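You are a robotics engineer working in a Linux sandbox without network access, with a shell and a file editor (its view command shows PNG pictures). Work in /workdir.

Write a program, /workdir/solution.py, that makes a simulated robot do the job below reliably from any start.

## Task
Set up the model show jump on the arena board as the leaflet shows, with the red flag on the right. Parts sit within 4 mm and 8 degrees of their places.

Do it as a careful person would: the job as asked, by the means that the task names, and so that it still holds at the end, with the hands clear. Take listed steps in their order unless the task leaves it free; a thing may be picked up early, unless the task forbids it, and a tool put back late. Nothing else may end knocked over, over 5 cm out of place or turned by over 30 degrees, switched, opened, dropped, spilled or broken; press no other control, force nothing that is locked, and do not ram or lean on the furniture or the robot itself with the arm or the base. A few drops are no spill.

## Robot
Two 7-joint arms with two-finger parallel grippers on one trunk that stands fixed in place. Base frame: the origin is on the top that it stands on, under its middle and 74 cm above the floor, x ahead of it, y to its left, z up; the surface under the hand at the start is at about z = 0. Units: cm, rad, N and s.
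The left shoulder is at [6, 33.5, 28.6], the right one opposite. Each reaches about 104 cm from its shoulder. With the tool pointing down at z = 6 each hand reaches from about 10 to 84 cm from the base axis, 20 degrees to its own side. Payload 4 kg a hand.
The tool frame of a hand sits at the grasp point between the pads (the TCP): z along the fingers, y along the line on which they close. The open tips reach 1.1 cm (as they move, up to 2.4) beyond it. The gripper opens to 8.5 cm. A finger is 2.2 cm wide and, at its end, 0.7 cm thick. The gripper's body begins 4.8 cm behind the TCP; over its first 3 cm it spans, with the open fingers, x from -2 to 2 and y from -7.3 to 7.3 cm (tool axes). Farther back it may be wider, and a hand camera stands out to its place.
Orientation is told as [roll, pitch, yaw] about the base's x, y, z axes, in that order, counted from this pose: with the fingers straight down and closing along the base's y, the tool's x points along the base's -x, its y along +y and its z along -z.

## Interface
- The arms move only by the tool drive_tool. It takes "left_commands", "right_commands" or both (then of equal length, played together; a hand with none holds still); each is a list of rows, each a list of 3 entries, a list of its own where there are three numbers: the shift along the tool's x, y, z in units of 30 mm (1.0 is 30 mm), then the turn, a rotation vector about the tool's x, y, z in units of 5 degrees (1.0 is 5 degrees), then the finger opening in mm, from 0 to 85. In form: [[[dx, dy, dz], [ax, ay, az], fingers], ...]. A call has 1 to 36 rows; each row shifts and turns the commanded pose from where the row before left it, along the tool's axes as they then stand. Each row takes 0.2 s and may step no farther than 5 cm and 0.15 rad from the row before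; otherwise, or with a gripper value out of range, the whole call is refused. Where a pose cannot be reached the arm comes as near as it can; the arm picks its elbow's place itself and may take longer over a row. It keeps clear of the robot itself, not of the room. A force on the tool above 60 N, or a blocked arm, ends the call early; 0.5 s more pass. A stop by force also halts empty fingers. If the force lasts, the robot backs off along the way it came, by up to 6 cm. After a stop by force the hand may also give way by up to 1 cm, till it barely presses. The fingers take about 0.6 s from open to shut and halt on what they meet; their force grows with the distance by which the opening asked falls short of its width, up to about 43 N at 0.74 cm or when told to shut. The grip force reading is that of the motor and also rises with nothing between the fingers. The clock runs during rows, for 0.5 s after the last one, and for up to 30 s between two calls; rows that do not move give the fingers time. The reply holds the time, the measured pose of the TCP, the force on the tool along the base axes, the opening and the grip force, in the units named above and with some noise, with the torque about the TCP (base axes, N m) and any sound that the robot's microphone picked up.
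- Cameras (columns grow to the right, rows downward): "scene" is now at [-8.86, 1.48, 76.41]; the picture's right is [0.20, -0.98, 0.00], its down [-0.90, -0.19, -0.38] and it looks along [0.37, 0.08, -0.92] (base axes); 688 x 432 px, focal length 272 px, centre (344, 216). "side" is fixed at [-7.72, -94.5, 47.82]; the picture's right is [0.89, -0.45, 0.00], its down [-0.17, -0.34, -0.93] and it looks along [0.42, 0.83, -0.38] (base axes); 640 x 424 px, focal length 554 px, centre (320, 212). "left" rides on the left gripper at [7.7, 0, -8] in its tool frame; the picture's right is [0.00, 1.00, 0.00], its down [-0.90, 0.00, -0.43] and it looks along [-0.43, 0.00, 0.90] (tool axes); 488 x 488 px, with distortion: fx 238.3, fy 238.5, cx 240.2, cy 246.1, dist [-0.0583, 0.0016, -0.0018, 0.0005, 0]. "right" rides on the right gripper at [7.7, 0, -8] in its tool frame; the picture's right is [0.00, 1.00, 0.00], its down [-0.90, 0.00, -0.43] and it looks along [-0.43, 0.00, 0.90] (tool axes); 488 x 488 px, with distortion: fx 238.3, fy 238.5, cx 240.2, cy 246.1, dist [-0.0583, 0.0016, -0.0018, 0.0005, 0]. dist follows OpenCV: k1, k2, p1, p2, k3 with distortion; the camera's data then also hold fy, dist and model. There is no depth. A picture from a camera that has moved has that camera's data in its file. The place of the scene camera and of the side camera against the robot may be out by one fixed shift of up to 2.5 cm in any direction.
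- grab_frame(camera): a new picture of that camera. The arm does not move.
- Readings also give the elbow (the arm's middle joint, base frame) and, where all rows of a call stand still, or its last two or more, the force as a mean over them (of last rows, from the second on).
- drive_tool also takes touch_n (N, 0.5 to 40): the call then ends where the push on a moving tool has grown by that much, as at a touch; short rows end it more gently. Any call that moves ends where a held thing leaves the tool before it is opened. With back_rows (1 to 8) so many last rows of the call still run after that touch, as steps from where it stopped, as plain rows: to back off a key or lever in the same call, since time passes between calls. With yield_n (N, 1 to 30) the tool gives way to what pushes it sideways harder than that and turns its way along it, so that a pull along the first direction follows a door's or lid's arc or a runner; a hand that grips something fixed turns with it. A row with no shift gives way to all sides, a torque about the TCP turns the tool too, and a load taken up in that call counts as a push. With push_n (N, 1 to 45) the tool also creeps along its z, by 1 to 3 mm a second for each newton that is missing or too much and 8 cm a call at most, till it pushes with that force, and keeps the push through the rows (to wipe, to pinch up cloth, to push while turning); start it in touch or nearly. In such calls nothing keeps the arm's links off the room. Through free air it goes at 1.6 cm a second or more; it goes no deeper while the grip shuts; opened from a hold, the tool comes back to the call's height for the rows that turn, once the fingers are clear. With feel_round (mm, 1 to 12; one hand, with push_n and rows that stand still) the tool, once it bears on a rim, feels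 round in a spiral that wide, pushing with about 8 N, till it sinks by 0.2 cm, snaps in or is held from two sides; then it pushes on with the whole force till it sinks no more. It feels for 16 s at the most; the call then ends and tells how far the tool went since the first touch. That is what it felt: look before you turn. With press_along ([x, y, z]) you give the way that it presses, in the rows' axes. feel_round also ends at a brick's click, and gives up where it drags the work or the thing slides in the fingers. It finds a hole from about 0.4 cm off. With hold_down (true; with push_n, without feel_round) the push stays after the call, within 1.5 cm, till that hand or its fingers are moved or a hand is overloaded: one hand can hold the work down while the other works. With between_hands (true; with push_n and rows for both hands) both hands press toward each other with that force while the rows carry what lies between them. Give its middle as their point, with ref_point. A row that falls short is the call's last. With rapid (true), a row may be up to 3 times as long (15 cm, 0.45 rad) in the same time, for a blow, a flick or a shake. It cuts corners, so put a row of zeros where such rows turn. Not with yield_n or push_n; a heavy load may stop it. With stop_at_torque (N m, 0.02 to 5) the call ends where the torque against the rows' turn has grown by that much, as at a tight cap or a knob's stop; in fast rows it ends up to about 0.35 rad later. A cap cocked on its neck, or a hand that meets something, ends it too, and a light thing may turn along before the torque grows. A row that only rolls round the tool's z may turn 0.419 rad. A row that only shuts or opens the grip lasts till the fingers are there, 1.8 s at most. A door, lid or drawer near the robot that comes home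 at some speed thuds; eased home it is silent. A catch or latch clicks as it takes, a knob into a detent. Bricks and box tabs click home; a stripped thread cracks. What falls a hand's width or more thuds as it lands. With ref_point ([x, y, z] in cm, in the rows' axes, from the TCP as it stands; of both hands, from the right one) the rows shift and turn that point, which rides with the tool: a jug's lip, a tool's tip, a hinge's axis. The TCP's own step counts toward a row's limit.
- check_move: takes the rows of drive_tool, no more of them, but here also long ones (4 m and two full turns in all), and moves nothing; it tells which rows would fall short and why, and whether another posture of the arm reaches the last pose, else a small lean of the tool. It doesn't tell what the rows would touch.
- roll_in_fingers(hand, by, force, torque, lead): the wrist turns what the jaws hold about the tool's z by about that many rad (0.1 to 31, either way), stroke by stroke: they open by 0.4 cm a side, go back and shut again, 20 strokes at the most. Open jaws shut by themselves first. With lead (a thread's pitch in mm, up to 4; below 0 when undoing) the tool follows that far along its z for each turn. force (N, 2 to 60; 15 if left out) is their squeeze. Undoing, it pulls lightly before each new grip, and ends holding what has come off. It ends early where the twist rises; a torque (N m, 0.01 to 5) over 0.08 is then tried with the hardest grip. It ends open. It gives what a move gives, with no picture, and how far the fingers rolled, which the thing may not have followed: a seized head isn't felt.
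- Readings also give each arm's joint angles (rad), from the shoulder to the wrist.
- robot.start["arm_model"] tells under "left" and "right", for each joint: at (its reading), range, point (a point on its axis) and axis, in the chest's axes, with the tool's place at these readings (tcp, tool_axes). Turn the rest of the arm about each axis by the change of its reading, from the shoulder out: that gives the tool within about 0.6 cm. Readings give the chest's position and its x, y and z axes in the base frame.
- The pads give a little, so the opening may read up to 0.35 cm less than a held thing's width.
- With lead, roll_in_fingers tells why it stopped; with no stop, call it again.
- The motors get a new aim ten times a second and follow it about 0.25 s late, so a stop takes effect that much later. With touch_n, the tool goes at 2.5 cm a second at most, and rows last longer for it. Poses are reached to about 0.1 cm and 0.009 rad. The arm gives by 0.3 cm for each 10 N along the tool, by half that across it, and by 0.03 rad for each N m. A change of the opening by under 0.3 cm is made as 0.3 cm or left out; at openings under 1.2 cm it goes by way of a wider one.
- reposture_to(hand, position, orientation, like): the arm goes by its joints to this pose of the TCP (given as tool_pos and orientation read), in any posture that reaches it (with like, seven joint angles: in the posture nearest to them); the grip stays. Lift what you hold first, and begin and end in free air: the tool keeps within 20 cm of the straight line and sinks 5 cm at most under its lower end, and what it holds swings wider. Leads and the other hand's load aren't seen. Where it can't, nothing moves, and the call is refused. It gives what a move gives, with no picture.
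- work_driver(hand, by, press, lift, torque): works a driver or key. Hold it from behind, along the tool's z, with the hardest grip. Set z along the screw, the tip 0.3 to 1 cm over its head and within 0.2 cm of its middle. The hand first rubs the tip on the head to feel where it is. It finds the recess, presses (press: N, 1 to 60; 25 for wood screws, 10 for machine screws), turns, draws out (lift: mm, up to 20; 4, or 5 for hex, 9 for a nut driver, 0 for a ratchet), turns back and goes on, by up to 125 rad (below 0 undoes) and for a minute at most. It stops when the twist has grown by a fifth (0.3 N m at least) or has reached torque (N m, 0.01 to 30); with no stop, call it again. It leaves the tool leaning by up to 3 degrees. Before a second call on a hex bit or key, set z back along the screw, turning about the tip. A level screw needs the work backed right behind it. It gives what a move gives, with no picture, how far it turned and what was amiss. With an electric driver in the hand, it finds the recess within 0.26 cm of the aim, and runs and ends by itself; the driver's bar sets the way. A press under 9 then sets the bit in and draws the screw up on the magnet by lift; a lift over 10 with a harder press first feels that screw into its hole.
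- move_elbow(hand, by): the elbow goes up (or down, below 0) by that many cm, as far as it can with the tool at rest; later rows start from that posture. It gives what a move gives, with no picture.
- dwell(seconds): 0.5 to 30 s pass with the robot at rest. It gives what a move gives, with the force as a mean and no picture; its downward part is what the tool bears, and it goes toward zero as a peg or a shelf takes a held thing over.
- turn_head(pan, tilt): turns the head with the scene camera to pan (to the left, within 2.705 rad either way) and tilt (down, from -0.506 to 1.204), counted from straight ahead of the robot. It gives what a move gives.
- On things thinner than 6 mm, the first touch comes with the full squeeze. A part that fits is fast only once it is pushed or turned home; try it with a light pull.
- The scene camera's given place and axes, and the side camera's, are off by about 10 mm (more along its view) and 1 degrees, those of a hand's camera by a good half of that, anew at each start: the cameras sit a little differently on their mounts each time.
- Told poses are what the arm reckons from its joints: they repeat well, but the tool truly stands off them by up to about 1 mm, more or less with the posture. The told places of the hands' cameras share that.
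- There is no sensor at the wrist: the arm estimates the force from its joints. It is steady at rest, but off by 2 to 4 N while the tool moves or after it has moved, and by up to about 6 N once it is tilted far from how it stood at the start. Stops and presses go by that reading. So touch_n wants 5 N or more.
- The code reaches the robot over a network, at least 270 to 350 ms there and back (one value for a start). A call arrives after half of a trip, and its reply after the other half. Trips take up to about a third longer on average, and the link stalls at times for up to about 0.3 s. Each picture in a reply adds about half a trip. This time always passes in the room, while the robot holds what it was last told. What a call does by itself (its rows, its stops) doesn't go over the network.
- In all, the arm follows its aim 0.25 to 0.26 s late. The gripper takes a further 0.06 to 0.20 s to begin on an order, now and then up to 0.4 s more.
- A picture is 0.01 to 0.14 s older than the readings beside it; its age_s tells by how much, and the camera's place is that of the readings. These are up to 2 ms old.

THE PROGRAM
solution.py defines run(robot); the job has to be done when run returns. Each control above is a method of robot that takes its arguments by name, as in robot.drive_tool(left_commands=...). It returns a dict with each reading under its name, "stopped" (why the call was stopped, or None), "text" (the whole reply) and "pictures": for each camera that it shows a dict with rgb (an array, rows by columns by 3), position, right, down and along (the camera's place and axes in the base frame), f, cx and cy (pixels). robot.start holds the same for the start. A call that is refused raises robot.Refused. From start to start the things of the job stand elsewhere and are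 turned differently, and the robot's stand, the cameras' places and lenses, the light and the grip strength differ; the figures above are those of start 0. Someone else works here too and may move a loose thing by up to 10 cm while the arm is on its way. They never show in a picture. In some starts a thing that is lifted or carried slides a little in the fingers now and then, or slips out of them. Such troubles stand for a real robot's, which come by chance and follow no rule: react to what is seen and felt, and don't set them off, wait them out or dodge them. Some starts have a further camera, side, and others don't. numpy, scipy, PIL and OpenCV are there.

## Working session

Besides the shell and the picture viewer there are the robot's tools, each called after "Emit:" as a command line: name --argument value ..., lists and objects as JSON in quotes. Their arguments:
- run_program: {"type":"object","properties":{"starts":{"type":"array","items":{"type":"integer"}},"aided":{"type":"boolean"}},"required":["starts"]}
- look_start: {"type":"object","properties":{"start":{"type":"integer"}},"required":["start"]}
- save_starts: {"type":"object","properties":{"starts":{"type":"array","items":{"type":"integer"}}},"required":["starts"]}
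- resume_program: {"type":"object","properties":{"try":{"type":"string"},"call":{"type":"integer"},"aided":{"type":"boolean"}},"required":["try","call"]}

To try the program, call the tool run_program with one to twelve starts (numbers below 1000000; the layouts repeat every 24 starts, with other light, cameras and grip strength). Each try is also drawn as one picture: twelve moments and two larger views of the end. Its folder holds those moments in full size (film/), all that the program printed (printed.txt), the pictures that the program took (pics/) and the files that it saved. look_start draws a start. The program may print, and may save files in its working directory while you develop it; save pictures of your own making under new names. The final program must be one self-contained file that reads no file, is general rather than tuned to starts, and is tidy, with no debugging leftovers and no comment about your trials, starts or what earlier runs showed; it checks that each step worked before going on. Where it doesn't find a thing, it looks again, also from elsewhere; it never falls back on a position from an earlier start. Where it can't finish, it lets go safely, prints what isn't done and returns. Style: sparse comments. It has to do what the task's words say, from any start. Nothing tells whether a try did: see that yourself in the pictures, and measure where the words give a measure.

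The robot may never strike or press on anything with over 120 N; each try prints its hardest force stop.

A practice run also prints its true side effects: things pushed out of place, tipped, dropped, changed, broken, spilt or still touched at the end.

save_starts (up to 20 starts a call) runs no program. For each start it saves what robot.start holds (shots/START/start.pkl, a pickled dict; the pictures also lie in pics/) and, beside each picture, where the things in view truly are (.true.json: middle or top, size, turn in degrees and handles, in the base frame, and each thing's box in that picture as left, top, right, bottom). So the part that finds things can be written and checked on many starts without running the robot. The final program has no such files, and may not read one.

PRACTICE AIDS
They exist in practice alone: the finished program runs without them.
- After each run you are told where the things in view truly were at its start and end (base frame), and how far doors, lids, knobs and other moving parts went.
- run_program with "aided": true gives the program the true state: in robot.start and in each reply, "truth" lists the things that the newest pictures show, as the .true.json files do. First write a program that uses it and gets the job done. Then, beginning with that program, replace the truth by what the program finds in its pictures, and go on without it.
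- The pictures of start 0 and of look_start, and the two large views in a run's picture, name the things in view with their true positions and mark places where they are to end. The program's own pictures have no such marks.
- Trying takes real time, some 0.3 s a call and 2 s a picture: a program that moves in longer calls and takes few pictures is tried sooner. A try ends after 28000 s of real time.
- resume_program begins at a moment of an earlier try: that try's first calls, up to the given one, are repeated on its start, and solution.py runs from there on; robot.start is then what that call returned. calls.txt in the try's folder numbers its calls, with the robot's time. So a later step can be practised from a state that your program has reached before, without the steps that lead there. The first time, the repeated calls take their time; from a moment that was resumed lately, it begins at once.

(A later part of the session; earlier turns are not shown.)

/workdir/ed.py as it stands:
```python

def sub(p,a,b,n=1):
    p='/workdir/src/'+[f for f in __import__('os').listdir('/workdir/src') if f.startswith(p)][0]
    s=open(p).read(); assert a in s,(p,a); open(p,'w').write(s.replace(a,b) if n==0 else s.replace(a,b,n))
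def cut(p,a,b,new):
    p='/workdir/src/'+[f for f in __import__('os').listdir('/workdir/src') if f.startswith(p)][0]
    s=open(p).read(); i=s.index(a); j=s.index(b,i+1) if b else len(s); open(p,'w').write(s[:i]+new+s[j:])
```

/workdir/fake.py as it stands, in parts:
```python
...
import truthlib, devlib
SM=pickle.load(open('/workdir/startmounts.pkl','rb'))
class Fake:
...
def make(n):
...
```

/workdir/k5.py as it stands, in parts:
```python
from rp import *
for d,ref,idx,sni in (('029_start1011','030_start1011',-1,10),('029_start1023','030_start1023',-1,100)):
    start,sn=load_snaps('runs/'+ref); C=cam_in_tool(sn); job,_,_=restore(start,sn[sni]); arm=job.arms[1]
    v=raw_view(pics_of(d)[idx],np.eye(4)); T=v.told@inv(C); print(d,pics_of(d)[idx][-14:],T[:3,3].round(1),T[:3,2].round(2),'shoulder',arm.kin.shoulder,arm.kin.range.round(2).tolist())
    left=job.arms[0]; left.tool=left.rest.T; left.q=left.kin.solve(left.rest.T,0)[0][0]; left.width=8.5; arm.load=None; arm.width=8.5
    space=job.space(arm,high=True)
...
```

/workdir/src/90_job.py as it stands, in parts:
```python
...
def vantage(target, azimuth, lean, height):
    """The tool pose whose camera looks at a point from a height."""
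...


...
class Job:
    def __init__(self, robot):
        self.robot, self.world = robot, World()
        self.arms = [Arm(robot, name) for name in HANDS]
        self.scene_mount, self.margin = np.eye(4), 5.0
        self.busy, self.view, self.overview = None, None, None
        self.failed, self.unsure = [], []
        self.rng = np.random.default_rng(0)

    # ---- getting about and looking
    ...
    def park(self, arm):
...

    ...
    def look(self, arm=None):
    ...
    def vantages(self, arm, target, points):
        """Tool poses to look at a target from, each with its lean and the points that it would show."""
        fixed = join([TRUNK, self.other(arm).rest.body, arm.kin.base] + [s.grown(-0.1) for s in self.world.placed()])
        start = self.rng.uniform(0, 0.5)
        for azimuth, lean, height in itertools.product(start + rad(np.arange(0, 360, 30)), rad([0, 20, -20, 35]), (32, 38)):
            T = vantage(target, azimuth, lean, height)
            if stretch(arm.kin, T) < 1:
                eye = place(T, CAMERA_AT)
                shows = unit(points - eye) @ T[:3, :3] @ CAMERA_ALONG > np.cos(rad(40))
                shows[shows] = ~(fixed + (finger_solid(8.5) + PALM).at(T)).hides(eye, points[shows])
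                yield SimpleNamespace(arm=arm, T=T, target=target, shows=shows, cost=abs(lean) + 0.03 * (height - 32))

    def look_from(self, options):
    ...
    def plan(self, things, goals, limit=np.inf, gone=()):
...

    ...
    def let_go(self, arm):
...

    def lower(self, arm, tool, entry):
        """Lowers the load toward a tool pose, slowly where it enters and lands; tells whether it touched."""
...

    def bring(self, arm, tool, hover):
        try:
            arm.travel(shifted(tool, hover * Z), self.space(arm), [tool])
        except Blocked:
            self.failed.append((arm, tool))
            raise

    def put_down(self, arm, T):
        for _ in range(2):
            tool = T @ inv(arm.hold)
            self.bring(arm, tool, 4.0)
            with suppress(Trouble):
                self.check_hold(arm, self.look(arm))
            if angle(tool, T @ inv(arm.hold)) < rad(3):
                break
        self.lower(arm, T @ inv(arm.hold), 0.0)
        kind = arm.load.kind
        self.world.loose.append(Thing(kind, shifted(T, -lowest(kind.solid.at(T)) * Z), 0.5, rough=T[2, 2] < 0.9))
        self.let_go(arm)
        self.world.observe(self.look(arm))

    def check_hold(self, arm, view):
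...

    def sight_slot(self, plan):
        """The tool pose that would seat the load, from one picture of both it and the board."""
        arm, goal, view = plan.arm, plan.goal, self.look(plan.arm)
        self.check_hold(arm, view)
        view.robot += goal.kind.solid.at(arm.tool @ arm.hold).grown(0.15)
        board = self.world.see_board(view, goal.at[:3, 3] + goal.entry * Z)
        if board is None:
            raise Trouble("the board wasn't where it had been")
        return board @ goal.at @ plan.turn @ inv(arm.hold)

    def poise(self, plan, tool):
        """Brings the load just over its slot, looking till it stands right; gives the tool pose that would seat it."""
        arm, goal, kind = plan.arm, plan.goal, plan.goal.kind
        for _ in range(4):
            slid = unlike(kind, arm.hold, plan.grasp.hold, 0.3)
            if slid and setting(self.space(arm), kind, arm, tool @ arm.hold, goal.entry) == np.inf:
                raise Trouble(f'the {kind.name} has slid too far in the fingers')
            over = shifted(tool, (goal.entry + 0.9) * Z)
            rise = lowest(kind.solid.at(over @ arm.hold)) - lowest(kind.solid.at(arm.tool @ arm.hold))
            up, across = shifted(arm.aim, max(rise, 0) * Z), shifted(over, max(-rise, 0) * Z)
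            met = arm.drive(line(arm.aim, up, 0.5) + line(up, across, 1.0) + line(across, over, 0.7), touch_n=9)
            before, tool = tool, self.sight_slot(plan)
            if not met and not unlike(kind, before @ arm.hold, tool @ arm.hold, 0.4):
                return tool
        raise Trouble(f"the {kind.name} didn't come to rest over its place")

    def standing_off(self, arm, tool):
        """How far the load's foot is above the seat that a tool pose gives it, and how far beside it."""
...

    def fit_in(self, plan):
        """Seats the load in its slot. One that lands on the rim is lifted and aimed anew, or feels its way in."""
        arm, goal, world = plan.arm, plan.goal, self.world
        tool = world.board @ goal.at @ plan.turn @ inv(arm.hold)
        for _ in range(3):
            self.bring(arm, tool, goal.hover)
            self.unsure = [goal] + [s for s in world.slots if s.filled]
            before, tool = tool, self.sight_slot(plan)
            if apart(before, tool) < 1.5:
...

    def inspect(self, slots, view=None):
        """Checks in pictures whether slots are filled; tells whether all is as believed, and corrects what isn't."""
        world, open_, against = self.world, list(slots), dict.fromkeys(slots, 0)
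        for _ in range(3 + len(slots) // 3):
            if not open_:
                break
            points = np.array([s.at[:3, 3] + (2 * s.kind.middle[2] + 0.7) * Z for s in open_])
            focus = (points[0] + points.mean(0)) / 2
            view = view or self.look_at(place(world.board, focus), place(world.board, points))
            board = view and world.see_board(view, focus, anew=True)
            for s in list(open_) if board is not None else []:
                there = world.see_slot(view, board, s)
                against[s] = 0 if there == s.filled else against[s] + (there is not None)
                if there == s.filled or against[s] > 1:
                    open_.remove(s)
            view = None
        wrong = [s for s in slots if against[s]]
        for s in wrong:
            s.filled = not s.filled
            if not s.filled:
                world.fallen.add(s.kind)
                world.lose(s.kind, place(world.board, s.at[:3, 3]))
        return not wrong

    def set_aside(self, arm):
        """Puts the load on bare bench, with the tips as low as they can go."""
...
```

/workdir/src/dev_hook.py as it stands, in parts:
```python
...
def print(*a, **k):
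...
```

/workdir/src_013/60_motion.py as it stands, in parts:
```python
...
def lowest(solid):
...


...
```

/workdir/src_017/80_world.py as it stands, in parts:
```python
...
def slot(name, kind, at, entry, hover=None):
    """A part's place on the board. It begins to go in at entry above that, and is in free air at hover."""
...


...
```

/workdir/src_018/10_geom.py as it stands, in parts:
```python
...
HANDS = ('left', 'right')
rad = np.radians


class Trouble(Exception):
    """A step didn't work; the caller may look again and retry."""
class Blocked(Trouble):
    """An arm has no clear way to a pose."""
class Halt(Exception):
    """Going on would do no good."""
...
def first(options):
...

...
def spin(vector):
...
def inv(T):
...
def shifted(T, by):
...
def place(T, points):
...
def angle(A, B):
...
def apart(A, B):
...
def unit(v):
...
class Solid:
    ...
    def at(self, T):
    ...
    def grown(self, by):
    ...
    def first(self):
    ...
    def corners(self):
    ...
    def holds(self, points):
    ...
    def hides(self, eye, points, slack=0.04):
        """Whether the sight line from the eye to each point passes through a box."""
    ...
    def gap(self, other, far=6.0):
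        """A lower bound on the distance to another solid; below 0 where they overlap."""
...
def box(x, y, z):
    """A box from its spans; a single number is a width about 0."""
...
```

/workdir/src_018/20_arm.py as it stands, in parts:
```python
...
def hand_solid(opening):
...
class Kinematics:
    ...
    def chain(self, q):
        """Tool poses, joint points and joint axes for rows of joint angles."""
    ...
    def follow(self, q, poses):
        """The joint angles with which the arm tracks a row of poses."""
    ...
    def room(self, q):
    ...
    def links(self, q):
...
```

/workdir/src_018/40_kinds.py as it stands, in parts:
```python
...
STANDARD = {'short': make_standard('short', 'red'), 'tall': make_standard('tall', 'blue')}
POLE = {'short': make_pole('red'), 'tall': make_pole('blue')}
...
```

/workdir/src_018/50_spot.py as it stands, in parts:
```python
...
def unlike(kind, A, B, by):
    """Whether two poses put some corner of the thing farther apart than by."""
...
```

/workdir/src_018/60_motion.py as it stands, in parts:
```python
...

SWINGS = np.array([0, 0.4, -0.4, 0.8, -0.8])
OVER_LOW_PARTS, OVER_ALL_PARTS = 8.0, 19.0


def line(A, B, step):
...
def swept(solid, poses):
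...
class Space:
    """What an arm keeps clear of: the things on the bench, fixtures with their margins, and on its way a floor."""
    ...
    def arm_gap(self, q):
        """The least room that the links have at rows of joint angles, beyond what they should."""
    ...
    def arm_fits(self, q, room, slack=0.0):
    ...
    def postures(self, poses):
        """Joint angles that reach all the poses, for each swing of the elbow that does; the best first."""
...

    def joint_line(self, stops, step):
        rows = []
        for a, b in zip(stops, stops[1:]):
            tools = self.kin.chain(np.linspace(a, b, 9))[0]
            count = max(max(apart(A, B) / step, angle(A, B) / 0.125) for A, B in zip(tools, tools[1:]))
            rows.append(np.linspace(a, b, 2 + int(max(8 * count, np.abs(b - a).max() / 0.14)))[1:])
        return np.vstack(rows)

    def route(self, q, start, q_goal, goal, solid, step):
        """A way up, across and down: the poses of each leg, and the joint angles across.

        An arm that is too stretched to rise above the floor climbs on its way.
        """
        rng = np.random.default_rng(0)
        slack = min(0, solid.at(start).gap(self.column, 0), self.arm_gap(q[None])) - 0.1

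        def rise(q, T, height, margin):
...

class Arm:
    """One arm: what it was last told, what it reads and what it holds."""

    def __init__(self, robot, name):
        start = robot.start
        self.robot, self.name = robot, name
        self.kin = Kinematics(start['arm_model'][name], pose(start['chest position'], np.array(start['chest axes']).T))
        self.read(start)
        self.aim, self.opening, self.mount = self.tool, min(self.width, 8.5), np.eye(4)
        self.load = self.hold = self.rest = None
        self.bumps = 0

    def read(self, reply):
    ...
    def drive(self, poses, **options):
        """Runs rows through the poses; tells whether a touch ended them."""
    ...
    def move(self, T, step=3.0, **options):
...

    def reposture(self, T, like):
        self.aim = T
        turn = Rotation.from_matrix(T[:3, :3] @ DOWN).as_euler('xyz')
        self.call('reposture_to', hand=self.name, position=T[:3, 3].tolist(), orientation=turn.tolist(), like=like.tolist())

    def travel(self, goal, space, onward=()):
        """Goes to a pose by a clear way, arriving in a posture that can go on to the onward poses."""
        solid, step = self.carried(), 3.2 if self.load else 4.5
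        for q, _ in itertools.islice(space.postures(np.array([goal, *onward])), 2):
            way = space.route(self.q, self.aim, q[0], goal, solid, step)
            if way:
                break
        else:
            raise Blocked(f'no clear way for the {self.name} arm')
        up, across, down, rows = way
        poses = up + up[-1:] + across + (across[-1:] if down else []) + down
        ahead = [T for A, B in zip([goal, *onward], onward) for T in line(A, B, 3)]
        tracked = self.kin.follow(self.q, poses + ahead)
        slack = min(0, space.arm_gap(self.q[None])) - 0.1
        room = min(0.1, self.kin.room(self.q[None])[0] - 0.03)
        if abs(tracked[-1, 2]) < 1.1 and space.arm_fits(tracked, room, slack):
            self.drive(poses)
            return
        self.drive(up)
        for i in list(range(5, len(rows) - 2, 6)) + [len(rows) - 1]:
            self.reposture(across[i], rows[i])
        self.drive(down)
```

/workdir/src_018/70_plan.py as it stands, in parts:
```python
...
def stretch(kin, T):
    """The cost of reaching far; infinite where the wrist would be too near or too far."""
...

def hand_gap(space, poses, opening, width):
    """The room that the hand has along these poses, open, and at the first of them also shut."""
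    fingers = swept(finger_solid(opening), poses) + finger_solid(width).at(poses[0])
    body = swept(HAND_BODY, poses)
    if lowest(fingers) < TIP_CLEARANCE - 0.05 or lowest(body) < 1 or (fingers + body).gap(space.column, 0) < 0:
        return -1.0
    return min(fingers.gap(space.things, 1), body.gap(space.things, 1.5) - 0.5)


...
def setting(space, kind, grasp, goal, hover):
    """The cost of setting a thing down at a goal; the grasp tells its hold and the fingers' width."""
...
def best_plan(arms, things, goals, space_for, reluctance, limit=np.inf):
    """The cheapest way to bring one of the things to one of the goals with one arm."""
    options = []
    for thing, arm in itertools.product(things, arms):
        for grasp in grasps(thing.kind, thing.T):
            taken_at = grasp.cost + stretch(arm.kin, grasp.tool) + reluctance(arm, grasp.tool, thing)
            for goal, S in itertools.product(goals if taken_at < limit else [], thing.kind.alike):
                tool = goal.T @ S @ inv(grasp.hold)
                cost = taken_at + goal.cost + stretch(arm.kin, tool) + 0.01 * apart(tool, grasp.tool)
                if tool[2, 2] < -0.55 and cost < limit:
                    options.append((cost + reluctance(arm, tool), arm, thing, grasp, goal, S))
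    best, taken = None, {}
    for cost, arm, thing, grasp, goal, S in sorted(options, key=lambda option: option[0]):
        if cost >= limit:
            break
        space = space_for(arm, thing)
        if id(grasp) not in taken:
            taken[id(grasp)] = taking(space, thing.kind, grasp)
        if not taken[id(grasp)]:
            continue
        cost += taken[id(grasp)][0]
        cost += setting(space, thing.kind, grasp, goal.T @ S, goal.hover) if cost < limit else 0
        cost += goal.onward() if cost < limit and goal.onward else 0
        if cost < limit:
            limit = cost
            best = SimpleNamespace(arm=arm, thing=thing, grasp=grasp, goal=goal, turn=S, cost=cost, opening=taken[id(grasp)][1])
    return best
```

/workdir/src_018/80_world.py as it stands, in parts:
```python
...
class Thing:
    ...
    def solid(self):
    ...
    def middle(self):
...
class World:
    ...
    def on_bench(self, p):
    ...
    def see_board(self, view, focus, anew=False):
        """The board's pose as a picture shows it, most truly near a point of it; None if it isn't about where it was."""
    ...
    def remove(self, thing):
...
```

```bash
cd /workdir; cat > v/e1.py <<'EOF'
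import sys; sys.path.insert(0,'/workdir')
from ed import *
cut('60','    def route(self','\n\nclass Arm:','''    def detour(self, ups, downs, clear, steepest):
        """Grows ways from both ends through random postures till two meet; gives their ends and the stops."""
        rng, count = np.random.default_rng(0), 4000
        spread = np.outer(np.linspace(0.15, 0.9, count), [1, 0.7, 0.7, 1, 1, 1, 2])
        stops = ups[0].q + rng.uniform(size=(count, 1)) * (downs[0].q - ups[0].q) + rng.normal(0, spread)
        stops = stops[(self.kin.room(stops) > 0.1) & (self.kin.chain(stops)[0][:, 2, 2] < steepest)]
        trees = [[(end, [end.q]) for end in ends] for ends in (ups, downs)]
        for stop in itertools.islice((stop for stop in stops if clear(stop, stop)), 250):
            nearest = [sorted(tree, key=lambda way: np.linalg.norm(way[1][-1] - stop))[:3] for tree in trees]
            ways = [first(way for way in near if clear(way[1][-1], stop)) for near in nearest]
            if all(ways):
                return ways[0][0], ways[1][0], ways[0][1] + [stop] + ways[1][1][::-1]
            for tree, way in zip(trees, ways):
                tree += [(way[0], way[1] + [stop])] if way else []

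    def route(self, q, start, q_goal, goal, solid, step):
        """A way up, across and down: the poses of each leg, and the joint angles across.

        An arm that is too stretched to rise above the floor climbs on its way.
        """
        slack = min(0, solid.at(start).gap(self.column, 0), self.arm_gap(q[None])) - 0.1
        steepest = max(-0.7, start[2, 2], goal[2, 2]) + 0.1

        def rise(q, T, height, beside, above=2):
            lift = height - lowest(solid.at(T))
            poses = line(T, shifted(T, lift * Z), step) if lift > 0.3 else []
            if poses:
                rows, hands = self.kin.follow(q, poses), swept(solid, poses)
                if hands.gap(self.column, 0) < slack or hands.gap(self.things, 1) < beside or not self.arm_fits(rows, 0.03, slack):
                    return None
                q, T = rows[-1], poses[-1]
            return SimpleNamespace(poses=poses, q=q, T=T) if solid.at(T).gap(self.things, 2) >= above else None

        def clear(a, b):
            rows = self.joint_line([a, b], step)
            tools = self.kin.chain(rows)[0]
            if tools[:, 2, 2].max() > steepest or not self.arm_fits(rows, 0.03, slack):
                return False
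            hands = swept(solid, tools)
            lows = hands.corners()[..., 2].reshape(len(tools), -1).min(1)
            slope = lowest(solid.at(ups[0].T)) + 0.3 * np.linalg.norm((tools - ups[0].T)[:, :3, 3], axis=1)
            return (lows > np.minimum(self.floor, slope)).all() and hands.gap(self.things, 2) >= 2 and hands.gap(self.column, 0) >= slack

        levels = [(rise(q, start, h, -np.inf), rise(q_goal, goal, h, 0.5)) for h in np.arange(self.floor + 1, 36, 3)]
        ups, downs = ([end for end in ends if end] for ends in zip(*levels))
        ups = ups or [first(rise(q, start, h, -np.inf, -np.inf) for h in np.arange(35, -9, -1.5))]
        way = first((up, down, [up.q, down.q]) for up, down in levels if up and down and clear(up.q, down.q))
        way = way or downs and self.detour(ups, downs, clear, steepest)
        if way:
            up, down, stops = way
            rows = self.joint_line(stops, step)
            return up.poses, list(self.kin.chain(rows)[0][:-1]) + [down.T], ([goal] + down.poses)[-2::-1], rows
''')
EOF
python v/e1.py; cat > g1.py <<'EOF'
"""route planner: old against new on hard pairs of postures"""
from fake import *
import re
old=open('/workdir/src_018/60_motion.py').read(); old=old[old.index('    def route('):old.index('class Arm:')]
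ns=dict(globals()); exec('class Old:\n'+old,ns); Space.old_route=ns['Old'].route
def trial(n):
    rng=np.random.default_rng(n); f,job=make(n); w=job.world; job.busy=job.arms[0]
    for a in job.arms: job.park(a)
    res=[]
    for arm in job.arms:
        space=job.space(arm,high=True); rest=next(space.postures(arm.rest.T[None]))[0][0]; k=0
        for _ in range(400):
            az=rng.choice([-1,1])*rng.uniform(1.5,3.0); p=arm.kin.shoulder*[1,1,0]+rng.uniform(20,60)*np.array([np.cos(az),np.sin(az),0])
            if not w.on_bench(p): continue
            T=vantage(p,rng.uniform(0,6.3),rng.choice(rad([0,20,-20,35])),32); hand=hand_solid(8.5).at(T)
            if stretch(arm.kin,T)>1 or lowest(hand)<20 or hand.gap(space.things,3)<3 or hand.gap(space.column,1)<1: continue
            c=next(space.postures(T[None]),None)
            if c is None or abs(c[0][0,0])<1.5: continue
            q=c[0][0]; row=[q[0]]
            for r in (space.old_route,space.route):
                for args in ((rest,arm.rest.T,q,T),(q,T,rest,arm.rest.T)):
                    t=time.process_time(); way=r(*args,hand_solid(8.5),4.5); row+=[len(way[3]) if way else 0,time.process_time()-t]
            res.append(row); k+=1
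            if k==2: break
    for r in res: print(n,'q1 %.1f  old %d (%.1fs) %d (%.1fs)   new %d (%.1fs) %d (%.1fs)'%tuple(r),flush=True)
for n in map(int,sys.argv[1:]): trial(n)
EOF
export OMP_NUM_THREADS=1; timeout 500 python k5.py; timeout 300 python g1.py 3 15 0 1 2 4; ls -la v/s2.pkl
```

```text
029_start1011 /055_right.png [-19.9  -2.7  29.9] [ 0.32  0.47 -0.82] shoulder [  5.993 -33.011  28.58 ] [[-3.05, 3.05], [-2.2, 2.2], [-3.05, 3.05], [0.03, 2.53], [-3.05, 3.05], [-2.04, 2.04], [-3.05, 3.05]]
  q [2.73 0.26 0.   1.77 0.63 1.3  1.16] room 0.33 gap 13.8 way False goal [-1.75 -0.09  0.    1.32  0.    1.91  0.  ]
  q [3.04 0.27 0.4  1.78 0.54 1.24 1.26] room 0.01 gap 13.8 way False goal [-1.75 -0.09  0.    1.32  0.    1.91  0.  ]
  q [ 2.42  0.29 -0.4   1.76  0.72  1.37  1.07] room 0.64 gap 13.0 way False goal [-1.75 -0.09  0.    1.32  0.    1.91  0.  ]
  q [-2.95  0.31  0.8   1.79  0.42  1.18  1.39] room 0.11 gap 13.8 way True goal [-1.75 -0.09  0.    1.32  0.    1.91  0.  ]
  q [ 2.14  0.37 -0.8   1.75  0.82  1.48  0.96] room 0.57 gap 10.9 way False goal [-1.75 -0.09  0.    1.32  0.    1.91  0.  ]
  postures [([2.14, 0.37, -0.8, 1.75, 0.82, 1.48, 0.96], np.float64(0.58)), ([2.42, 0.29, -0.4, 1.76, 0.72, 1.37, 1.07], np.float64(1.79)), ([2.73, 0.26, 0.0, 1.77, 0.63, 1.3, 1.16], np.float64(3.44))]
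029_start1023 /681_right.png [-27.2 -50.1  27.2] [ 0.14  0.31 -0.94] shoulder [  6.007 -32.999  28.59 ] [[-3.05, 3.05], [-2.2, 2.2], [-3.05, 3.05], [0.03, 2.53], [-3.05, 3.05], [-2.04, 2.04], [-3.05, 3.05]]
  q [-2.53  0.41  0.    1.52  0.17  1.52  0.49] room 0.52 gap 20.4 way True goal [ 0.17 -0.09  0.    1.32 -0.    1.91  0.  ]
  q [-2.26  0.42  0.4   1.53  0.05  1.5   0.64] room 0.54 gap 19.9 way True goal [ 0.17 -0.09  0.    1.32 -0.    1.91  0.  ]
  q [-2.79  0.44 -0.4   1.51  0.3   1.55  0.34] room 0.26 gap 20.4 way True goal [ 0.17 -0.09  0.    1.32 -0.    1.91  0.  ]
  q [-2.01  0.48  0.8   1.54 -0.09  1.51  0.81] room 0.54 gap 15.0 way True goal [ 0.17 -0.09  0.    1.32 -0.    1.91  0.  ]
  q [-3.03  0.53 -0.8   1.5   0.45  1.62  0.17] room 0.03 gap 20.4 way True goal [ 0.17 -0.09  0.    1.32 -0.    1.91  0.  ]
  postures [([-2.01, 0.48, 0.8, 1.54, -0.09, 1.51, 0.81], np.float64(0.4)), ([-2.26, 0.42, 0.4, 1.53, 0.05, 1.5, 0.64], np.float64(0.99)), ([-2.53, 0.41, 0.0, 1.52, 0.17, 1.52, 0.49], np.float64(2.14)), ([-2.79, 0.44, -0.4, 1.51, 0.3, 1.55, 0.34], np.float64(4.23))]
3 q1 -1.7  old 10 (0.0s) 10 (0.0s)   new 10 (0.0s) 10 (0.0s)
3 q1 -2.0  old 16 (0.0s) 16 (0.0s)   new 16 (0.0s) 16 (0.0s)
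3 q1 -2.2  old 29 (0.0s) 29 (0.0s)   new 29 (0.0s) 29 (0.0s)
3 q1 -1.9  old 22 (0.0s) 22 (0.0s)   new 22 (0.0s) 22 (0.0s)
15 q1 -2.0  old 17 (0.0s) 17 (0.0s)   new 17 (0.0s) 17 (0.0s)
15 q1 2.4  old 0 (2.4s) 0 (2.4s)   new 0 (6.4s) 0 (6.0s)
15 q1 2.6  old 0 (2.3s) 0 (2.2s)   new 0 (5.5s) 0 (5.3s)
15 q1 -2.1  old 0 (1.7s) 0 (1.8s)   new 0 (8.3s) 64 (7.5s)
0 q1 -1.9  old 9 (0.0s) 9 (0.0s)   new 9 (0.0s) 9 (0.0s)
0 q1 -2.0  old 9 (0.0s) 9 (0.0s)   new 9 (0.0s) 9 (0.0s)
0 q1 -1.9  old 21 (0.0s) 21 (0.0s)   new 21 (0.0s) 21 (0.0s)
0 q1 -2.1  old 10 (0.0s) 10 (0.0s)   new 10 (0.0s) 10 (0.0s)
1 q1 2.0  old 44 (0.1s) 44 (0.1s)   new 44 (0.1s) 44 (0.1s)
1 q1 -1.8  old 15 (0.0s) 15 (0.0s)   new 15 (0.0s) 15 (0.0s)
1 q1 1.8  old 53 (0.0s) 53 (0.0s)   new 53 (0.0s) 53 (0.0s)
1 q1 2.7  old 67 (0.3s) 68 (0.5s)   new 92 (3.0s) 98 (4.7s)
2 q1 -2.2  old 17 (0.0s) 17 (0.0s)   new 17 (0.0s) 17 (0.0s)
2 q1 1.9  old 39 (0.1s) 38 (0.1s)   new 44 (0.3s) 42 (0.3s)
2 q1 -2.7  old 0 (1.9s) 0 (2.0s)   new 0 (8.6s) 0 (8.5s)
2 q1 2.1  old 0 (1.7s) 0 (1.8s)   new 0 (4.9s) 0 (5.2s)
4 q1 -1.8  old 22 (0.0s) 22 (0.0s)   new 22 (0.0s) 22 (0.0s)
4 q1 -1.9  old 11 (0.0s) 11 (0.0s)   new 11 (0.0s) 11 (0.0s)
4 q1 2.1  old 47 (1.9s) 50 (1.6s)   new 0 (6.4s) 0 (6.8s)
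4 q1 -1.7  old 10 (0.0s) 10 (0.0s)   new 10 (0.0s) 10 (0.0s)ls: cannot access 'v/s2.pkl': No such file or directory
```

```bash
cd /workdir; cat > g2.py <<'EOF'
from fake import *
f,job=make(0); arm=job.arms[1]; kin=arm.kin; print(kin.lengths)
sp=Space(kin,box(1,1,(500,501)),box(1,1,(500,501)),19)
G=np.array([[0,a,0,b,0,c,0] for a in np.arange(-1.2,0.7,0.1) for b in np.arange(0.3,2.5,0.1) for c in (0.3,0.6,1.0,1.4,1.7,1.9)],float)
T=kin.chain(G)[0]; rows=[]
for q,t in zip(G,T):
    if not sp.arm_fits(q[None],0.1): continue
    h=hand_solid(8.5).at(t)
    if lowest(h)<20 or h.gap(sp.column,1)<0: continue
    c=np.vstack([h.corners().reshape(-1,3),kin.links(q).corners().reshape(-1,3)])-kin.shoulder
    rows.append((c[:,0].max(),-c[:,0].min(),t[2,2],t[2,3],*q[[1,3,5]]))
rows=np.array(rows)
for st in (-0.6,0,1.1):
    print('steepest',st)
    for back in (8,15,22,30,40):
        r=rows[(rows[:,2]<st)&(rows[:,1]<back)]
        if len(r): print('  back<',back,r[r[:,0].argmin()].round(2))
EOF
export OMP_NUM_THREADS=1; python g2.py;  ls -la v/s2.pkl
```

```text
[42.075 31.436 30.95 ]
steepest -0.6
  back< 8 [29.76  6.32 -0.85 23.46  0.    2.3   1.4 ]
  back< 15 [25.94 14.29 -0.97 26.81 -0.2   2.2   1.4 ]
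  back< 22 [23.21 18.64 -0.94 32.65 -0.3   2.1   1.7 ]
  back< 30 [15.98 26.74 -0.97 37.8  -0.5   2.    1.9 ]
  back< 40 [ 6.5  39.45 -0.67 63.07 -0.9   1.3   1.9 ]
steepest 0
  back< 8 [29.76  6.32 -0.85 23.46  0.    2.3   1.4 ]
  back< 15 [25.94 14.29 -0.97 26.81 -0.2   2.2   1.4 ]
  back< 22 [20.29 18.64 -0.42 87.18 -0.3   0.4   1.9 ]
  back< 30 [ 8.14 28.69 -0.23 89.75 -0.5   0.4   1.9 ]
  back< 40 [ 6.5  39.45 -0.13 82.18 -0.9   0.9   1.7 ]
steepest 1.1
  back< 8 [29.76  6.32 -0.85 23.46  0.    2.3   1.4 ]
  back< 15 [ 14.2   14.29   0.88 127.79  -0.2    0.4    0.3 ]
  back< 22 [  6.2   18.64   0.92 128.56  -0.3    0.4    0.3 ]
  back< 30 [  6.2   18.64   0.92 128.56  -0.3    0.4    0.3 ]
  back< 40 [  6.2   18.64   0.92 128.56  -0.3    0.4    0.3 ]ls: cannot access 'v/s2.pkl': No such file or directory
```

```bash
cd /workdir; cat > v/e1.py <<'EOF'
import sys; sys.path.insert(0,'/workdir')
from ed import *
cut('60','    def detour(self','    def route(','''    def detour(self, ups, downs, clear, trail):
        """Grows ways from both ends, through random and earlier postures, till two meet; gives their ends and the stops."""
        rng, count = np.random.default_rng(len(trail)), 900
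        stops = ups[0].q + rng.uniform(size=(count, 1)) * (downs[0].q - ups[0].q)
        stops[:, 1:6] += np.clip(rng.uniform(-0.5, 2, (count, 1)), 0, 1) * (FOLDED - stops[:, 1:6])
        stops += rng.normal(0, np.outer(rng.uniform(0.05, 0.6, count), [1, 0.7, 1, 0.7, 1, 0.7, 2]))
        trees = [[(end, [end.q]) for end in ends] for ends in (ups, downs)]
        for stop in filter(lambda stop: clear(stop, stop), [*stops[:60], *trail[::-1], *stops[60:]]):
            tries = [sorted(tree, key=lambda way: np.linalg.norm(way[1][-1] - stop))[:2] + tree[-1:] for tree in trees]
            ways = [first(way for way in some if clear(way[1][-1], stop)) for some in tries]
            if all(ways):
                return ways[0][0], ways[1][0], ways[0][1] + [stop] + ways[1][1][::-1]
            for tree, way in zip(trees, ways):
                tree += [(way[0], way[1] + [stop])] if way else []

''')
sub('60','SWINGS = np.array([0, 0.4, -0.4, 0.8, -0.8])\n','SWINGS = np.array([0, 0.4, -0.4, 0.8, -0.8])\nFOLDED = np.array([-0.35, 0, 2.1, 0, 1.7])\n')
sub('60','goal, solid, step):','goal, solid, step, trail=()):')
sub('60','self.detour(ups, downs, clear, steepest)','self.detour(ups, downs, clear, trail)')
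EOF
python v/e1.py; export OMP_NUM_THREADS=1; timeout 500 python k5.py | cut -c1-100; timeout 400 python g1.py 15 1 2 4 5 6 7 8 9 10 11| awk '$6!="(0.0s)"'; ls -la v/s2.pkl
```

```text
029_start1011 /055_right.png [-19.9  -2.7  29.9] [ 0.32  0.47 -0.82] shoulder [  5.993 -33.011  28.5
  q [2.73 0.26 0.   1.77 0.63 1.3  1.16] room 0.33 gap 13.8 way True goal [-1.75 -0.09  0.    1.32  
  q [3.04 0.27 0.4  1.78 0.54 1.24 1.26] room 0.01 gap 13.8 way True goal [-1.75 -0.09  0.    1.32  
  q [ 2.42  0.29 -0.4   1.76  0.72  1.37  1.07] room 0.64 gap 13.0 way True goal [-1.75 -0.09  0.   
  q [-2.95  0.31  0.8   1.79  0.42  1.18  1.39] room 0.11 gap 13.8 way True goal [-1.75 -0.09  0.   
  q [ 2.14  0.37 -0.8   1.75  0.82  1.48  0.96] room 0.57 gap 10.9 way True goal [-1.75 -0.09  0.   
  postures [([2.14, 0.37, -0.8, 1.75, 0.82, 1.48, 0.96], np.float64(0.58)), ([2.42, 0.29, -0.4, 1.76
029_start1023 /681_right.png [-27.2 -50.1  27.2] [ 0.14  0.31 -0.94] shoulder [  6.007 -32.999  28.5
  q [-2.53  0.41  0.    1.52  0.17  1.52  0.49] room 0.52 gap 20.4 way True goal [ 0.17 -0.09  0.   
  q [-2.26  0.42  0.4   1.53  0.05  1.5   0.64] room 0.54 gap 19.9 way True goal [ 0.17 -0.09  0.   
  q [-2.79  0.44 -0.4   1.51  0.3   1.55  0.34] room 0.26 gap 20.4 way True goal [ 0.17 -0.09  0.   
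  q [-2.01  0.48  0.8   1.54 -0.09  1.51  0.81] room 0.54 gap 15.0 way True goal [ 0.17 -0.09  0.   
  q [-3.03  0.53 -0.8   1.5   0.45  1.62  0.17] room 0.03 gap 20.4 way True goal [ 0.17 -0.09  0.   
  postures [([-2.01, 0.48, 0.8, 1.54, -0.09, 1.51, 0.81], np.float64(0.4)), ([-2.26, 0.42, 0.4, 1.53
15 q1 2.4  old 0 (2.5s) 0 (2.5s)   new 91 (3.3s) 68 (1.2s)
15 q1 2.6  old 0 (2.4s) 0 (2.2s)   new 47 (0.3s) 43 (0.2s)
15 q1 -2.1  old 0 (1.7s) 0 (1.7s)   new 33 (0.2s) 46 (0.2s)
1 q1 2.0  old 44 (0.1s) 44 (0.1s)   new 44 (0.1s) 44 (0.1s)
1 q1 2.7  old 67 (0.2s) 68 (0.4s)   new 73 (0.2s) 69 (0.4s)
2 q1 1.9  old 39 (0.1s) 38 (0.1s)   new 44 (0.1s) 38 (0.2s)
2 q1 -2.7  old 0 (1.8s) 0 (1.8s)   new 39 (0.1s) 48 (0.2s)
2 q1 2.1  old 0 (1.7s) 0 (1.8s)   new 48 (0.5s) 50 (0.3s)
4 q1 2.1  old 47 (2.0s) 50 (1.5s)   new 58 (0.2s) 39 (0.1s)
5 q1 2.8  old 0 (2.2s) 47 (1.6s)   new 54 (0.2s) 41 (0.4s)
6 q1 2.3  old 0 (2.8s) 0 (2.8s)   new 61 (0.2s) 41 (0.1s)
7 q1 2.2  old 37 (0.4s) 32 (0.3s)   new 53 (0.2s) 33 (0.2s)
7 q1 1.9  old 35 (0.4s) 33 (0.2s)   new 58 (0.2s) 41 (0.5s)
9 q1 2.4  old 40 (0.4s) 37 (0.2s)   new 36 (0.1s) 33 (0.2s)
10 q1 2.7  old 0 (2.7s) 45 (1.5s)   new 59 (0.3s) 58 (0.3s)
10 q1 2.1  old 51 (1.4s) 0 (2.1s)   new 57 (0.5s) 51 (0.3s)
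11 q1 2.3  old 0 (3.5s) 0 (3.3s)   new 81 (1.8s) 64 (0.9s)
11 q1 2.0  old 41 (0.4s) 38 (0.2s)   new 53 (0.2s) 36 (0.1s)ls: cannot access 'v/s2.pkl': No such file or directory
```

```bash
cd /workdir; cat > v/e1.py <<'EOF'
import sys; sys.path.insert(0,'/workdir')
from ed import *
sub('60','''        rng, count = np.random.default_rng(len(trail)), 900
        stops = ups[0].q + rng.uniform(size=(count, 1)) * (downs[0].q - ups[0].q)
        stops[:, 1:6] += np.clip(rng.uniform(-0.5, 2, (count, 1)), 0, 1) * (FOLDED - stops[:, 1:6])
        stops += rng.normal(0, np.outer(rng.uniform(0.05, 0.6, count), [1, 0.7, 1, 0.7, 1, 0.7, 2]))
''','''        along, fold, spread = CHANCE.uniform([0, -0.5, 0.05], [1, 2, 0.6], (900, 3)).T[..., None]
        stops = ups[0].q + along * (downs[0].q - ups[0].q)
        stops[:, 1:6] += np.clip(fold, 0, 1) * (FOLDED - stops[:, 1:6])
        stops += CHANCE.normal(0, spread * [1, 0.7, 1, 0.7, 1, 0.7, 2])
''')
sub('10','rad = np.radians\n','CHANCE = np.random.default_rng(0)\nrad = np.radians\n')
sub('90','        self.rng = np.random.default_rng(0)\n','')
sub('90','self.rng.','CHANCE.',0)
sub('60','goal, solid, step, trail=()):','goal, solid, step, trail):')
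sub('60','        self.bumps = 0\n','        self.bumps, self.trail = 0, []\n')
sub('60','q[0], goal, solid, step)','q[0], goal, solid, step, self.trail)')
sub('60','''        up, across, down, rows = way
''','''        up, across, down, rows = way
        bends = np.abs(np.diff(rows, 2, axis=0)).max(1, initial=0) > 1e-6
        stops = [i + 1 for i, bend in enumerate(bends) if bend or i % 6 == 4 and not bends[i + 1:i + 3].any()] + [len(rows) - 1]
        self.trail = self.trail[-60:] + [rows[i] for i in [0, *stops]]
''')
sub('60','for i in list(range(5, len(rows) - 2, 6)) + [len(rows) - 1]:','for i in stops:')
sub('90','''                yield SimpleNamespace(arm=arm, T=T, target=target, shows=shows, cost=abs(lean) + 0.03 * (height - 32))
''','''                cost = abs(lean) + 0.03 * (height - 32) + reaching_back(arm.kin, T)
                yield SimpleNamespace(arm=arm, T=T, target=target, shows=shows, cost=cost)
''')
sub('70','''def hand_gap(''','''def reaching_back(kin, T):
    """The cost of reaching round behind the shoulder, which begins sooner on the trunk's side."""
    x, y, _ = T[:3, 3] - kin.lengths[2] * T[:3, 2] - kin.shoulder
    return 1.5 * max(abs(np.arctan2(y, x) - 0.3 * np.sign(kin.shoulder[1])) - 1.6, 0)


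def hand_gap(''')
EOF
python v/e1.py; sed -i 's/hand_solid(8.5),4.5)$/hand_solid(8.5),4.5,[])/' k5.py; sed -i 's/way=r(\*args,hand_solid(8.5),4.5)/way=r(*args,hand_solid(8.5),4.5,*([[]] if r==space.route else []))/' g1.py; grep -n "rng" src/[0-9]*; sed -n '/def travel/,$p' src/60_motion.py; sleep 240; ls -la v/s2.pkl
```

```text
src/10_geom.py:15:CHANCE = np.random.default_rng(0)
src/55_tumble.py:29:    rng = np.random.default_rng(0)
src/55_tumble.py:31:        moves = rng.normal(0, spread, (60, 6)) * (rng.random((60, 6)) < 0.6) / np.repeat([1, max(kind.radius, 3)], 3)
    def travel(self, goal, space, onward=()):
        """Goes to a pose by a clear way, arriving in a posture that can go on to the onward poses."""
        solid, step = self.carried(), 3.2 if self.load else 4.5
        for q, _ in itertools.islice(space.postures(np.array([goal, *onward])), 2):
            way = space.route(self.q, self.aim, q[0], goal, solid, step, self.trail)
            if way:
                break
        else:
            raise Blocked(f'no clear way for the {self.name} arm')
        up, across, down, rows = way
        bends = np.abs(np.diff(rows, 2, axis=0)).max(1, initial=0) > 1e-6
        stops = [i + 1 for i, bend in enumerate(bends) if bend or i % 6 == 4 and not bends[i + 1:i + 3].any()] + [len(rows) - 1]
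        self.trail = self.trail[-60:] + [rows[i] for i in [0, *stops]]
        poses = up + up[-1:] + across + (across[-1:] if down else []) + down
        ahead = [T for A, B in zip([goal, *onward], onward) for T in line(A, B, 3)]
        tracked = self.kin.follow(self.q, poses + ahead)
        slack = min(0, space.arm_gap(self.q[None])) - 0.1
        room = min(0.1, self.kin.room(self.q[None])[0] - 0.03)
        if abs(tracked[-1, 2]) < 1.1 and space.arm_fits(tracked, room, slack):
            self.drive(poses)
            return
        self.drive(up)
        for i in stops:
            self.reposture(across[i], rows[i])
        self.drive(down)ls: cannot access 'v/s2.pkl': No such file or directory
```

```bash
cd /workdir; cat > v/e1.py <<'EOF'
import sys; sys.path.insert(0,'/workdir')
from ed import *
cut('60','    def joint_line(','    def detour(','''    def joint_line(self, a, b, step):
        tools = self.kin.chain(np.linspace(a, b, 9))[0]
        count = max(max(apart(A, B) / step, angle(A, B) / 0.125) for A, B in zip(tools, tools[1:]))
        return np.linspace(a, b, 2 + int(max(8 * count, np.abs(b - a).max() / 0.14)))[1:]

''')
sub('60','rows = self.joint_line([a, b], step)','rows = self.joint_line(a, b, step)')
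sub('60','''            rows = self.joint_line(stops, step)
            return up.poses, list(self.kin.chain(rows)[0][:-1]) + [down.T], ([goal] + down.poses)[-2::-1], rows
''','''            return up.poses, [self.joint_line(a, b, step) for a, b in zip(stops, stops[1:])], down.poses[::-1] + [goal]
''')
sub('60','"""A way up, across and down: the poses of each leg, and the joint angles across.','"""A way in three parts: poses up, legs of joint angles across, and poses down.')
cut('60','        up, across, down, rows = way','        ahead = ','''        up, legs, down = way
        stops = [q for leg in legs for q in leg[::-6][::-1]]
        self.trail = self.trail[-60:] + [legs[0][0], *stops]
        poses = up + up[-1:] + list(self.kin.chain(np.vstack(legs))[0]) + down
''')
sub('60','''        for i in stops:
            self.reposture(across[i], rows[i])
''','''        for q in stops:
            self.reposture(q)
''')
sub('60','''    def reposture(self, T, like):
        self.aim = T
''','''    def reposture(self, like):
        self.aim = T = self.kin.chain(like[None])[0][0]
''')
EOF
python v/e1.py; sed -i 's/len(way\[3\]) if way else 0/(len(way[3]) if len(way)==4 else sum(map(len,way[1]))) if way else 0/' g1.py; sleep 400; ls -la v/s2.pkl
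```

```text
ls: cannot access 'v/s2.pkl': No such file or directory
```

```bash
cd /workdir; cat > v/e1.py <<'EOF'
import sys; sys.path.insert(0,'/workdir')
from ed import *
cut('90','    def sight_slot(','    def poise(','''    def sight_slot(self, plan, landed=False):
        """The tool pose that would seat the load, from one picture of both it and the board.

        Close over a post the camera may see none of the board; then the last sighting on the way down holds.
        """
        arm, goal, view = plan.arm, plan.goal, self.look(plan.arm)
        with suppress(Trouble if landed else ()):
            self.check_hold(arm, view)
        view.robot += goal.kind.solid.at(arm.tool @ arm.hold).grown(0.15)
        board = self.world.see_board(view, goal.at[:3, 3] + goal.entry * Z)
        plan.board = plan.board if board is None else board
        if plan.board is None:
            raise Trouble("the board wasn't where it had been")
        return plan.board @ goal.at @ plan.turn @ inv(arm.hold)

''')
sub('70','best = SimpleNamespace(arm=arm, thing=thing, grasp=grasp, goal=goal, turn=S, cost=cost, opening=taken[id(grasp)][1])',
'''best = SimpleNamespace(arm=arm, thing=thing, grasp=grasp, opening=taken[id(grasp)][1],
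                                   goal=goal, turn=S, cost=cost, board=None)''')
sub('90','''            slid = unlike(kind, arm.hold, plan.grasp.hold, 0.3)
            if slid and setting(self.space(arm), kind, arm, tool @ arm.hold, goal.entry) == np.inf:
                raise Trouble(f'the {kind.name} has slid too far in the fingers')
''','')
sub('90','''            met = arm.drive(line(arm.aim, up, 0.5)''','''            slid = unlike(kind, arm.hold, plan.grasp.hold, 0.3)
            if slid and setting(self.space(arm), kind, arm, tool @ arm.hold, goal.entry) == np.inf:
                arm.move(up, 0.5)
                raise Trouble(f'the {kind.name} has slid too far in the fingers')
            met = arm.drive(line(arm.aim, up, 0.5)''')
cut('90','    def fit_in(','    def inspect(','''    def seat(self, plan, tool, attempt):
        """Lowers the poised load, pressing or feeling it in where it sticks; tells whether it is home, and the new aim."""
        arm, goal = plan.arm, plan.goal
        home = min(0.45, 0.55 * goal.entry)
        aside = spin(2.4 * attempt * Z) @ X * 0.04 * np.sqrt(max(attempt - 1, 0))
        self.lower(arm, shifted(tool, aside), goal.entry)
        tool = self.sight_slot(plan, landed=True)
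        above, beside = self.standing_off(arm, tool)
        entered = above < goal.entry - 0.45
        if above > home and goal.kind not in POLE.values() and (entered or attempt and goal.kind not in STANDARD.values()):
            feel = {} if entered else {'feel_round': 2}
            arm.drive([arm.aim] * 4, push_n=9, press_along=(-arm.aim[2, :3]).tolist(), **feel)
            tool = self.sight_slot(plan, landed=True)
            above, beside = self.standing_off(arm, tool)
        threaded = above < goal.entry - 3 and beside < 1
        return threaded or above < home and beside < 0.35, tool

    def fit_in(self, plan):
        """Puts the load in its slot. One that lands on the rim is lifted and aimed anew."""
        arm, goal, world = plan.arm, plan.goal, self.world
        tool = world.board @ goal.at @ plan.turn @ inv(arm.hold)
        for _ in range(3):
            self.bring(arm, tool, goal.hover)
            self.unsure = [goal] + [s for s in world.slots if s.filled]
            before, tool = tool, self.sight_slot(plan)
            if apart(before, tool) < 1.5:
                break
        tool = self.poise(plan, tool)
        for attempt in range(7):
            home, tool = self.seat(plan, tool, attempt)
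            if home:
                self.let_go(arm)
                goal.filled, self.unsure = True, []
                self.inspect([goal], self.look(arm))
                return
            tool = self.poise(plan, tool)
        raise Trouble(f"{goal.name} didn't go home")

''')
cut('90','    def bring(','    def put_down(','''    def bring(self, arm, tool, hover):
        """Carries the load to a height over a tool pose, which counts as failed unless the fingers open there."""
        self.failed.append((arm, tool))
        arm.travel(shifted(tool, hover * Z), self.space(arm), [tool])

''')
EOF
sed -n '/def reluctance/,/^$/p' src/90_job.py
```

```text
    def reluctance(self, arm, tool, thing=None):
        failures = sum(a is arm and apart(T, tool) < 1.5 and angle(T, tool) < 0.3 for a, T in self.failed)
        cost = 2.5 * failures if failures < 3 else np.inf
        if thing is None:
            return cost
        there = apart(backed_off(tool), arm.tool) < 2 and angle(tool, arm.tool) < 0.15
        leaning = 0.3 < thing.T[2, 2] < 0.9
        return cost + 0.4 * (arm is not self.busy) + 0.1 * angle(tool, arm.tool) - 0.7 * there - 3 * leaning
```

```bash
cd /workdir; python - <<'EOF'
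s=open('v/e1.py').read()
i=s.index("cut('90','    def bring(")
s=s[:i]+'''cut('90','    def bring(','    def put_down(',\'\'\'    def bring(self, arm, tool, hover):
        arm.load.bound_for = tool
        arm.travel(shifted(tool, hover * Z), self.space(arm), [tool])

\'\'\')
sub('80','self.doubt, self.likeness, self.slot = False, kind.shape, None','self.doubt, self.likeness, self.slot, self.bound_for = False, kind.shape, None, T')
sub('90',"""            elif arm.load:
                self.set_aside(arm)
""","""            elif arm.load:
                self.failed.append((arm, arm.load.bound_for))
                self.set_aside(arm)
""")
cut('10','class Blocked(','class Halt(','')
sub('60','raise Blocked(','raise Trouble(')
sub('90','while heights[-1] > -0.6:','while heights[-1] > -1.0:')
sub('90',"""Lowers the load toward a tool pose, slowly where it enters and lands; tells whether it touched.""","""Lowers the load toward a tool pose till it touches, slowly where it enters and lands.""")
sub('90','        return arm.drive(line(arm.aim, poses[0], 0.5) + poses, touch_n=6)','        arm.drive(line(arm.aim, poses[0], 0.5) + poses, touch_n=6)')
sub('90','.hides(eye, points[shows])','.hides(eye, points[shows] + unit(eye - points[shows]))')
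sub('90','points = np.array([s.at[:3, 3] + (2 * s.kind.middle[2] + 0.7) * Z for s in open_])','points = np.array([place(s.at, s.kind.middle * [1, 1, 2] + 0.7 * Z) for s in open_])')
sub('90',"""                    open_.remove(s)
            view = None
""","""                    open_.remove(s)
            open_, view = open_[1:] + open_[:1], None
""")
'''
open('v/e1.py','w').write(s)
EOF
python v/e1.py; grep -n Blocked src/*.py; sed -n '/def inspect/,/return not wrong/p' src/90_job.py; sleep 500; ls -la v/s2.pkl
```

```text
    def inspect(self, slots, view=None):
        """Checks in pictures whether slots are filled; tells whether all is as believed, and corrects what isn't."""
        world, open_, against = self.world, list(slots), dict.fromkeys(slots, 0)
        for _ in range(3 + len(slots) // 3):
            if not open_:
                break
            points = np.array([place(s.at, s.kind.middle * [1, 1, 2] + 0.7 * Z) for s in open_])
            focus = (points[0] + points.mean(0)) / 2
            view = view or self.look_at(place(world.board, focus), place(world.board, points))
            board = view and world.see_board(view, focus, anew=True)
            for s in list(open_) if board is not None else []:
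                there = world.see_slot(view, board, s)
                against[s] = 0 if there == s.filled else against[s] + (there is not None)
                if there == s.filled or against[s] > 1:
                    open_.remove(s)
            open_, view = open_[1:] + open_[:1], None
        wrong = [s for s in slots if against[s]]
        for s in wrong:
            s.filled = not s.filled
            if not s.filled:
                world.fallen.add(s.kind)
                world.lose(s.kind, place(world.board, s.at[:3, 3]))
        return not wrong
-rw-r--r-- 1 agent agent 458193 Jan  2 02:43 v/s2.pkl
```

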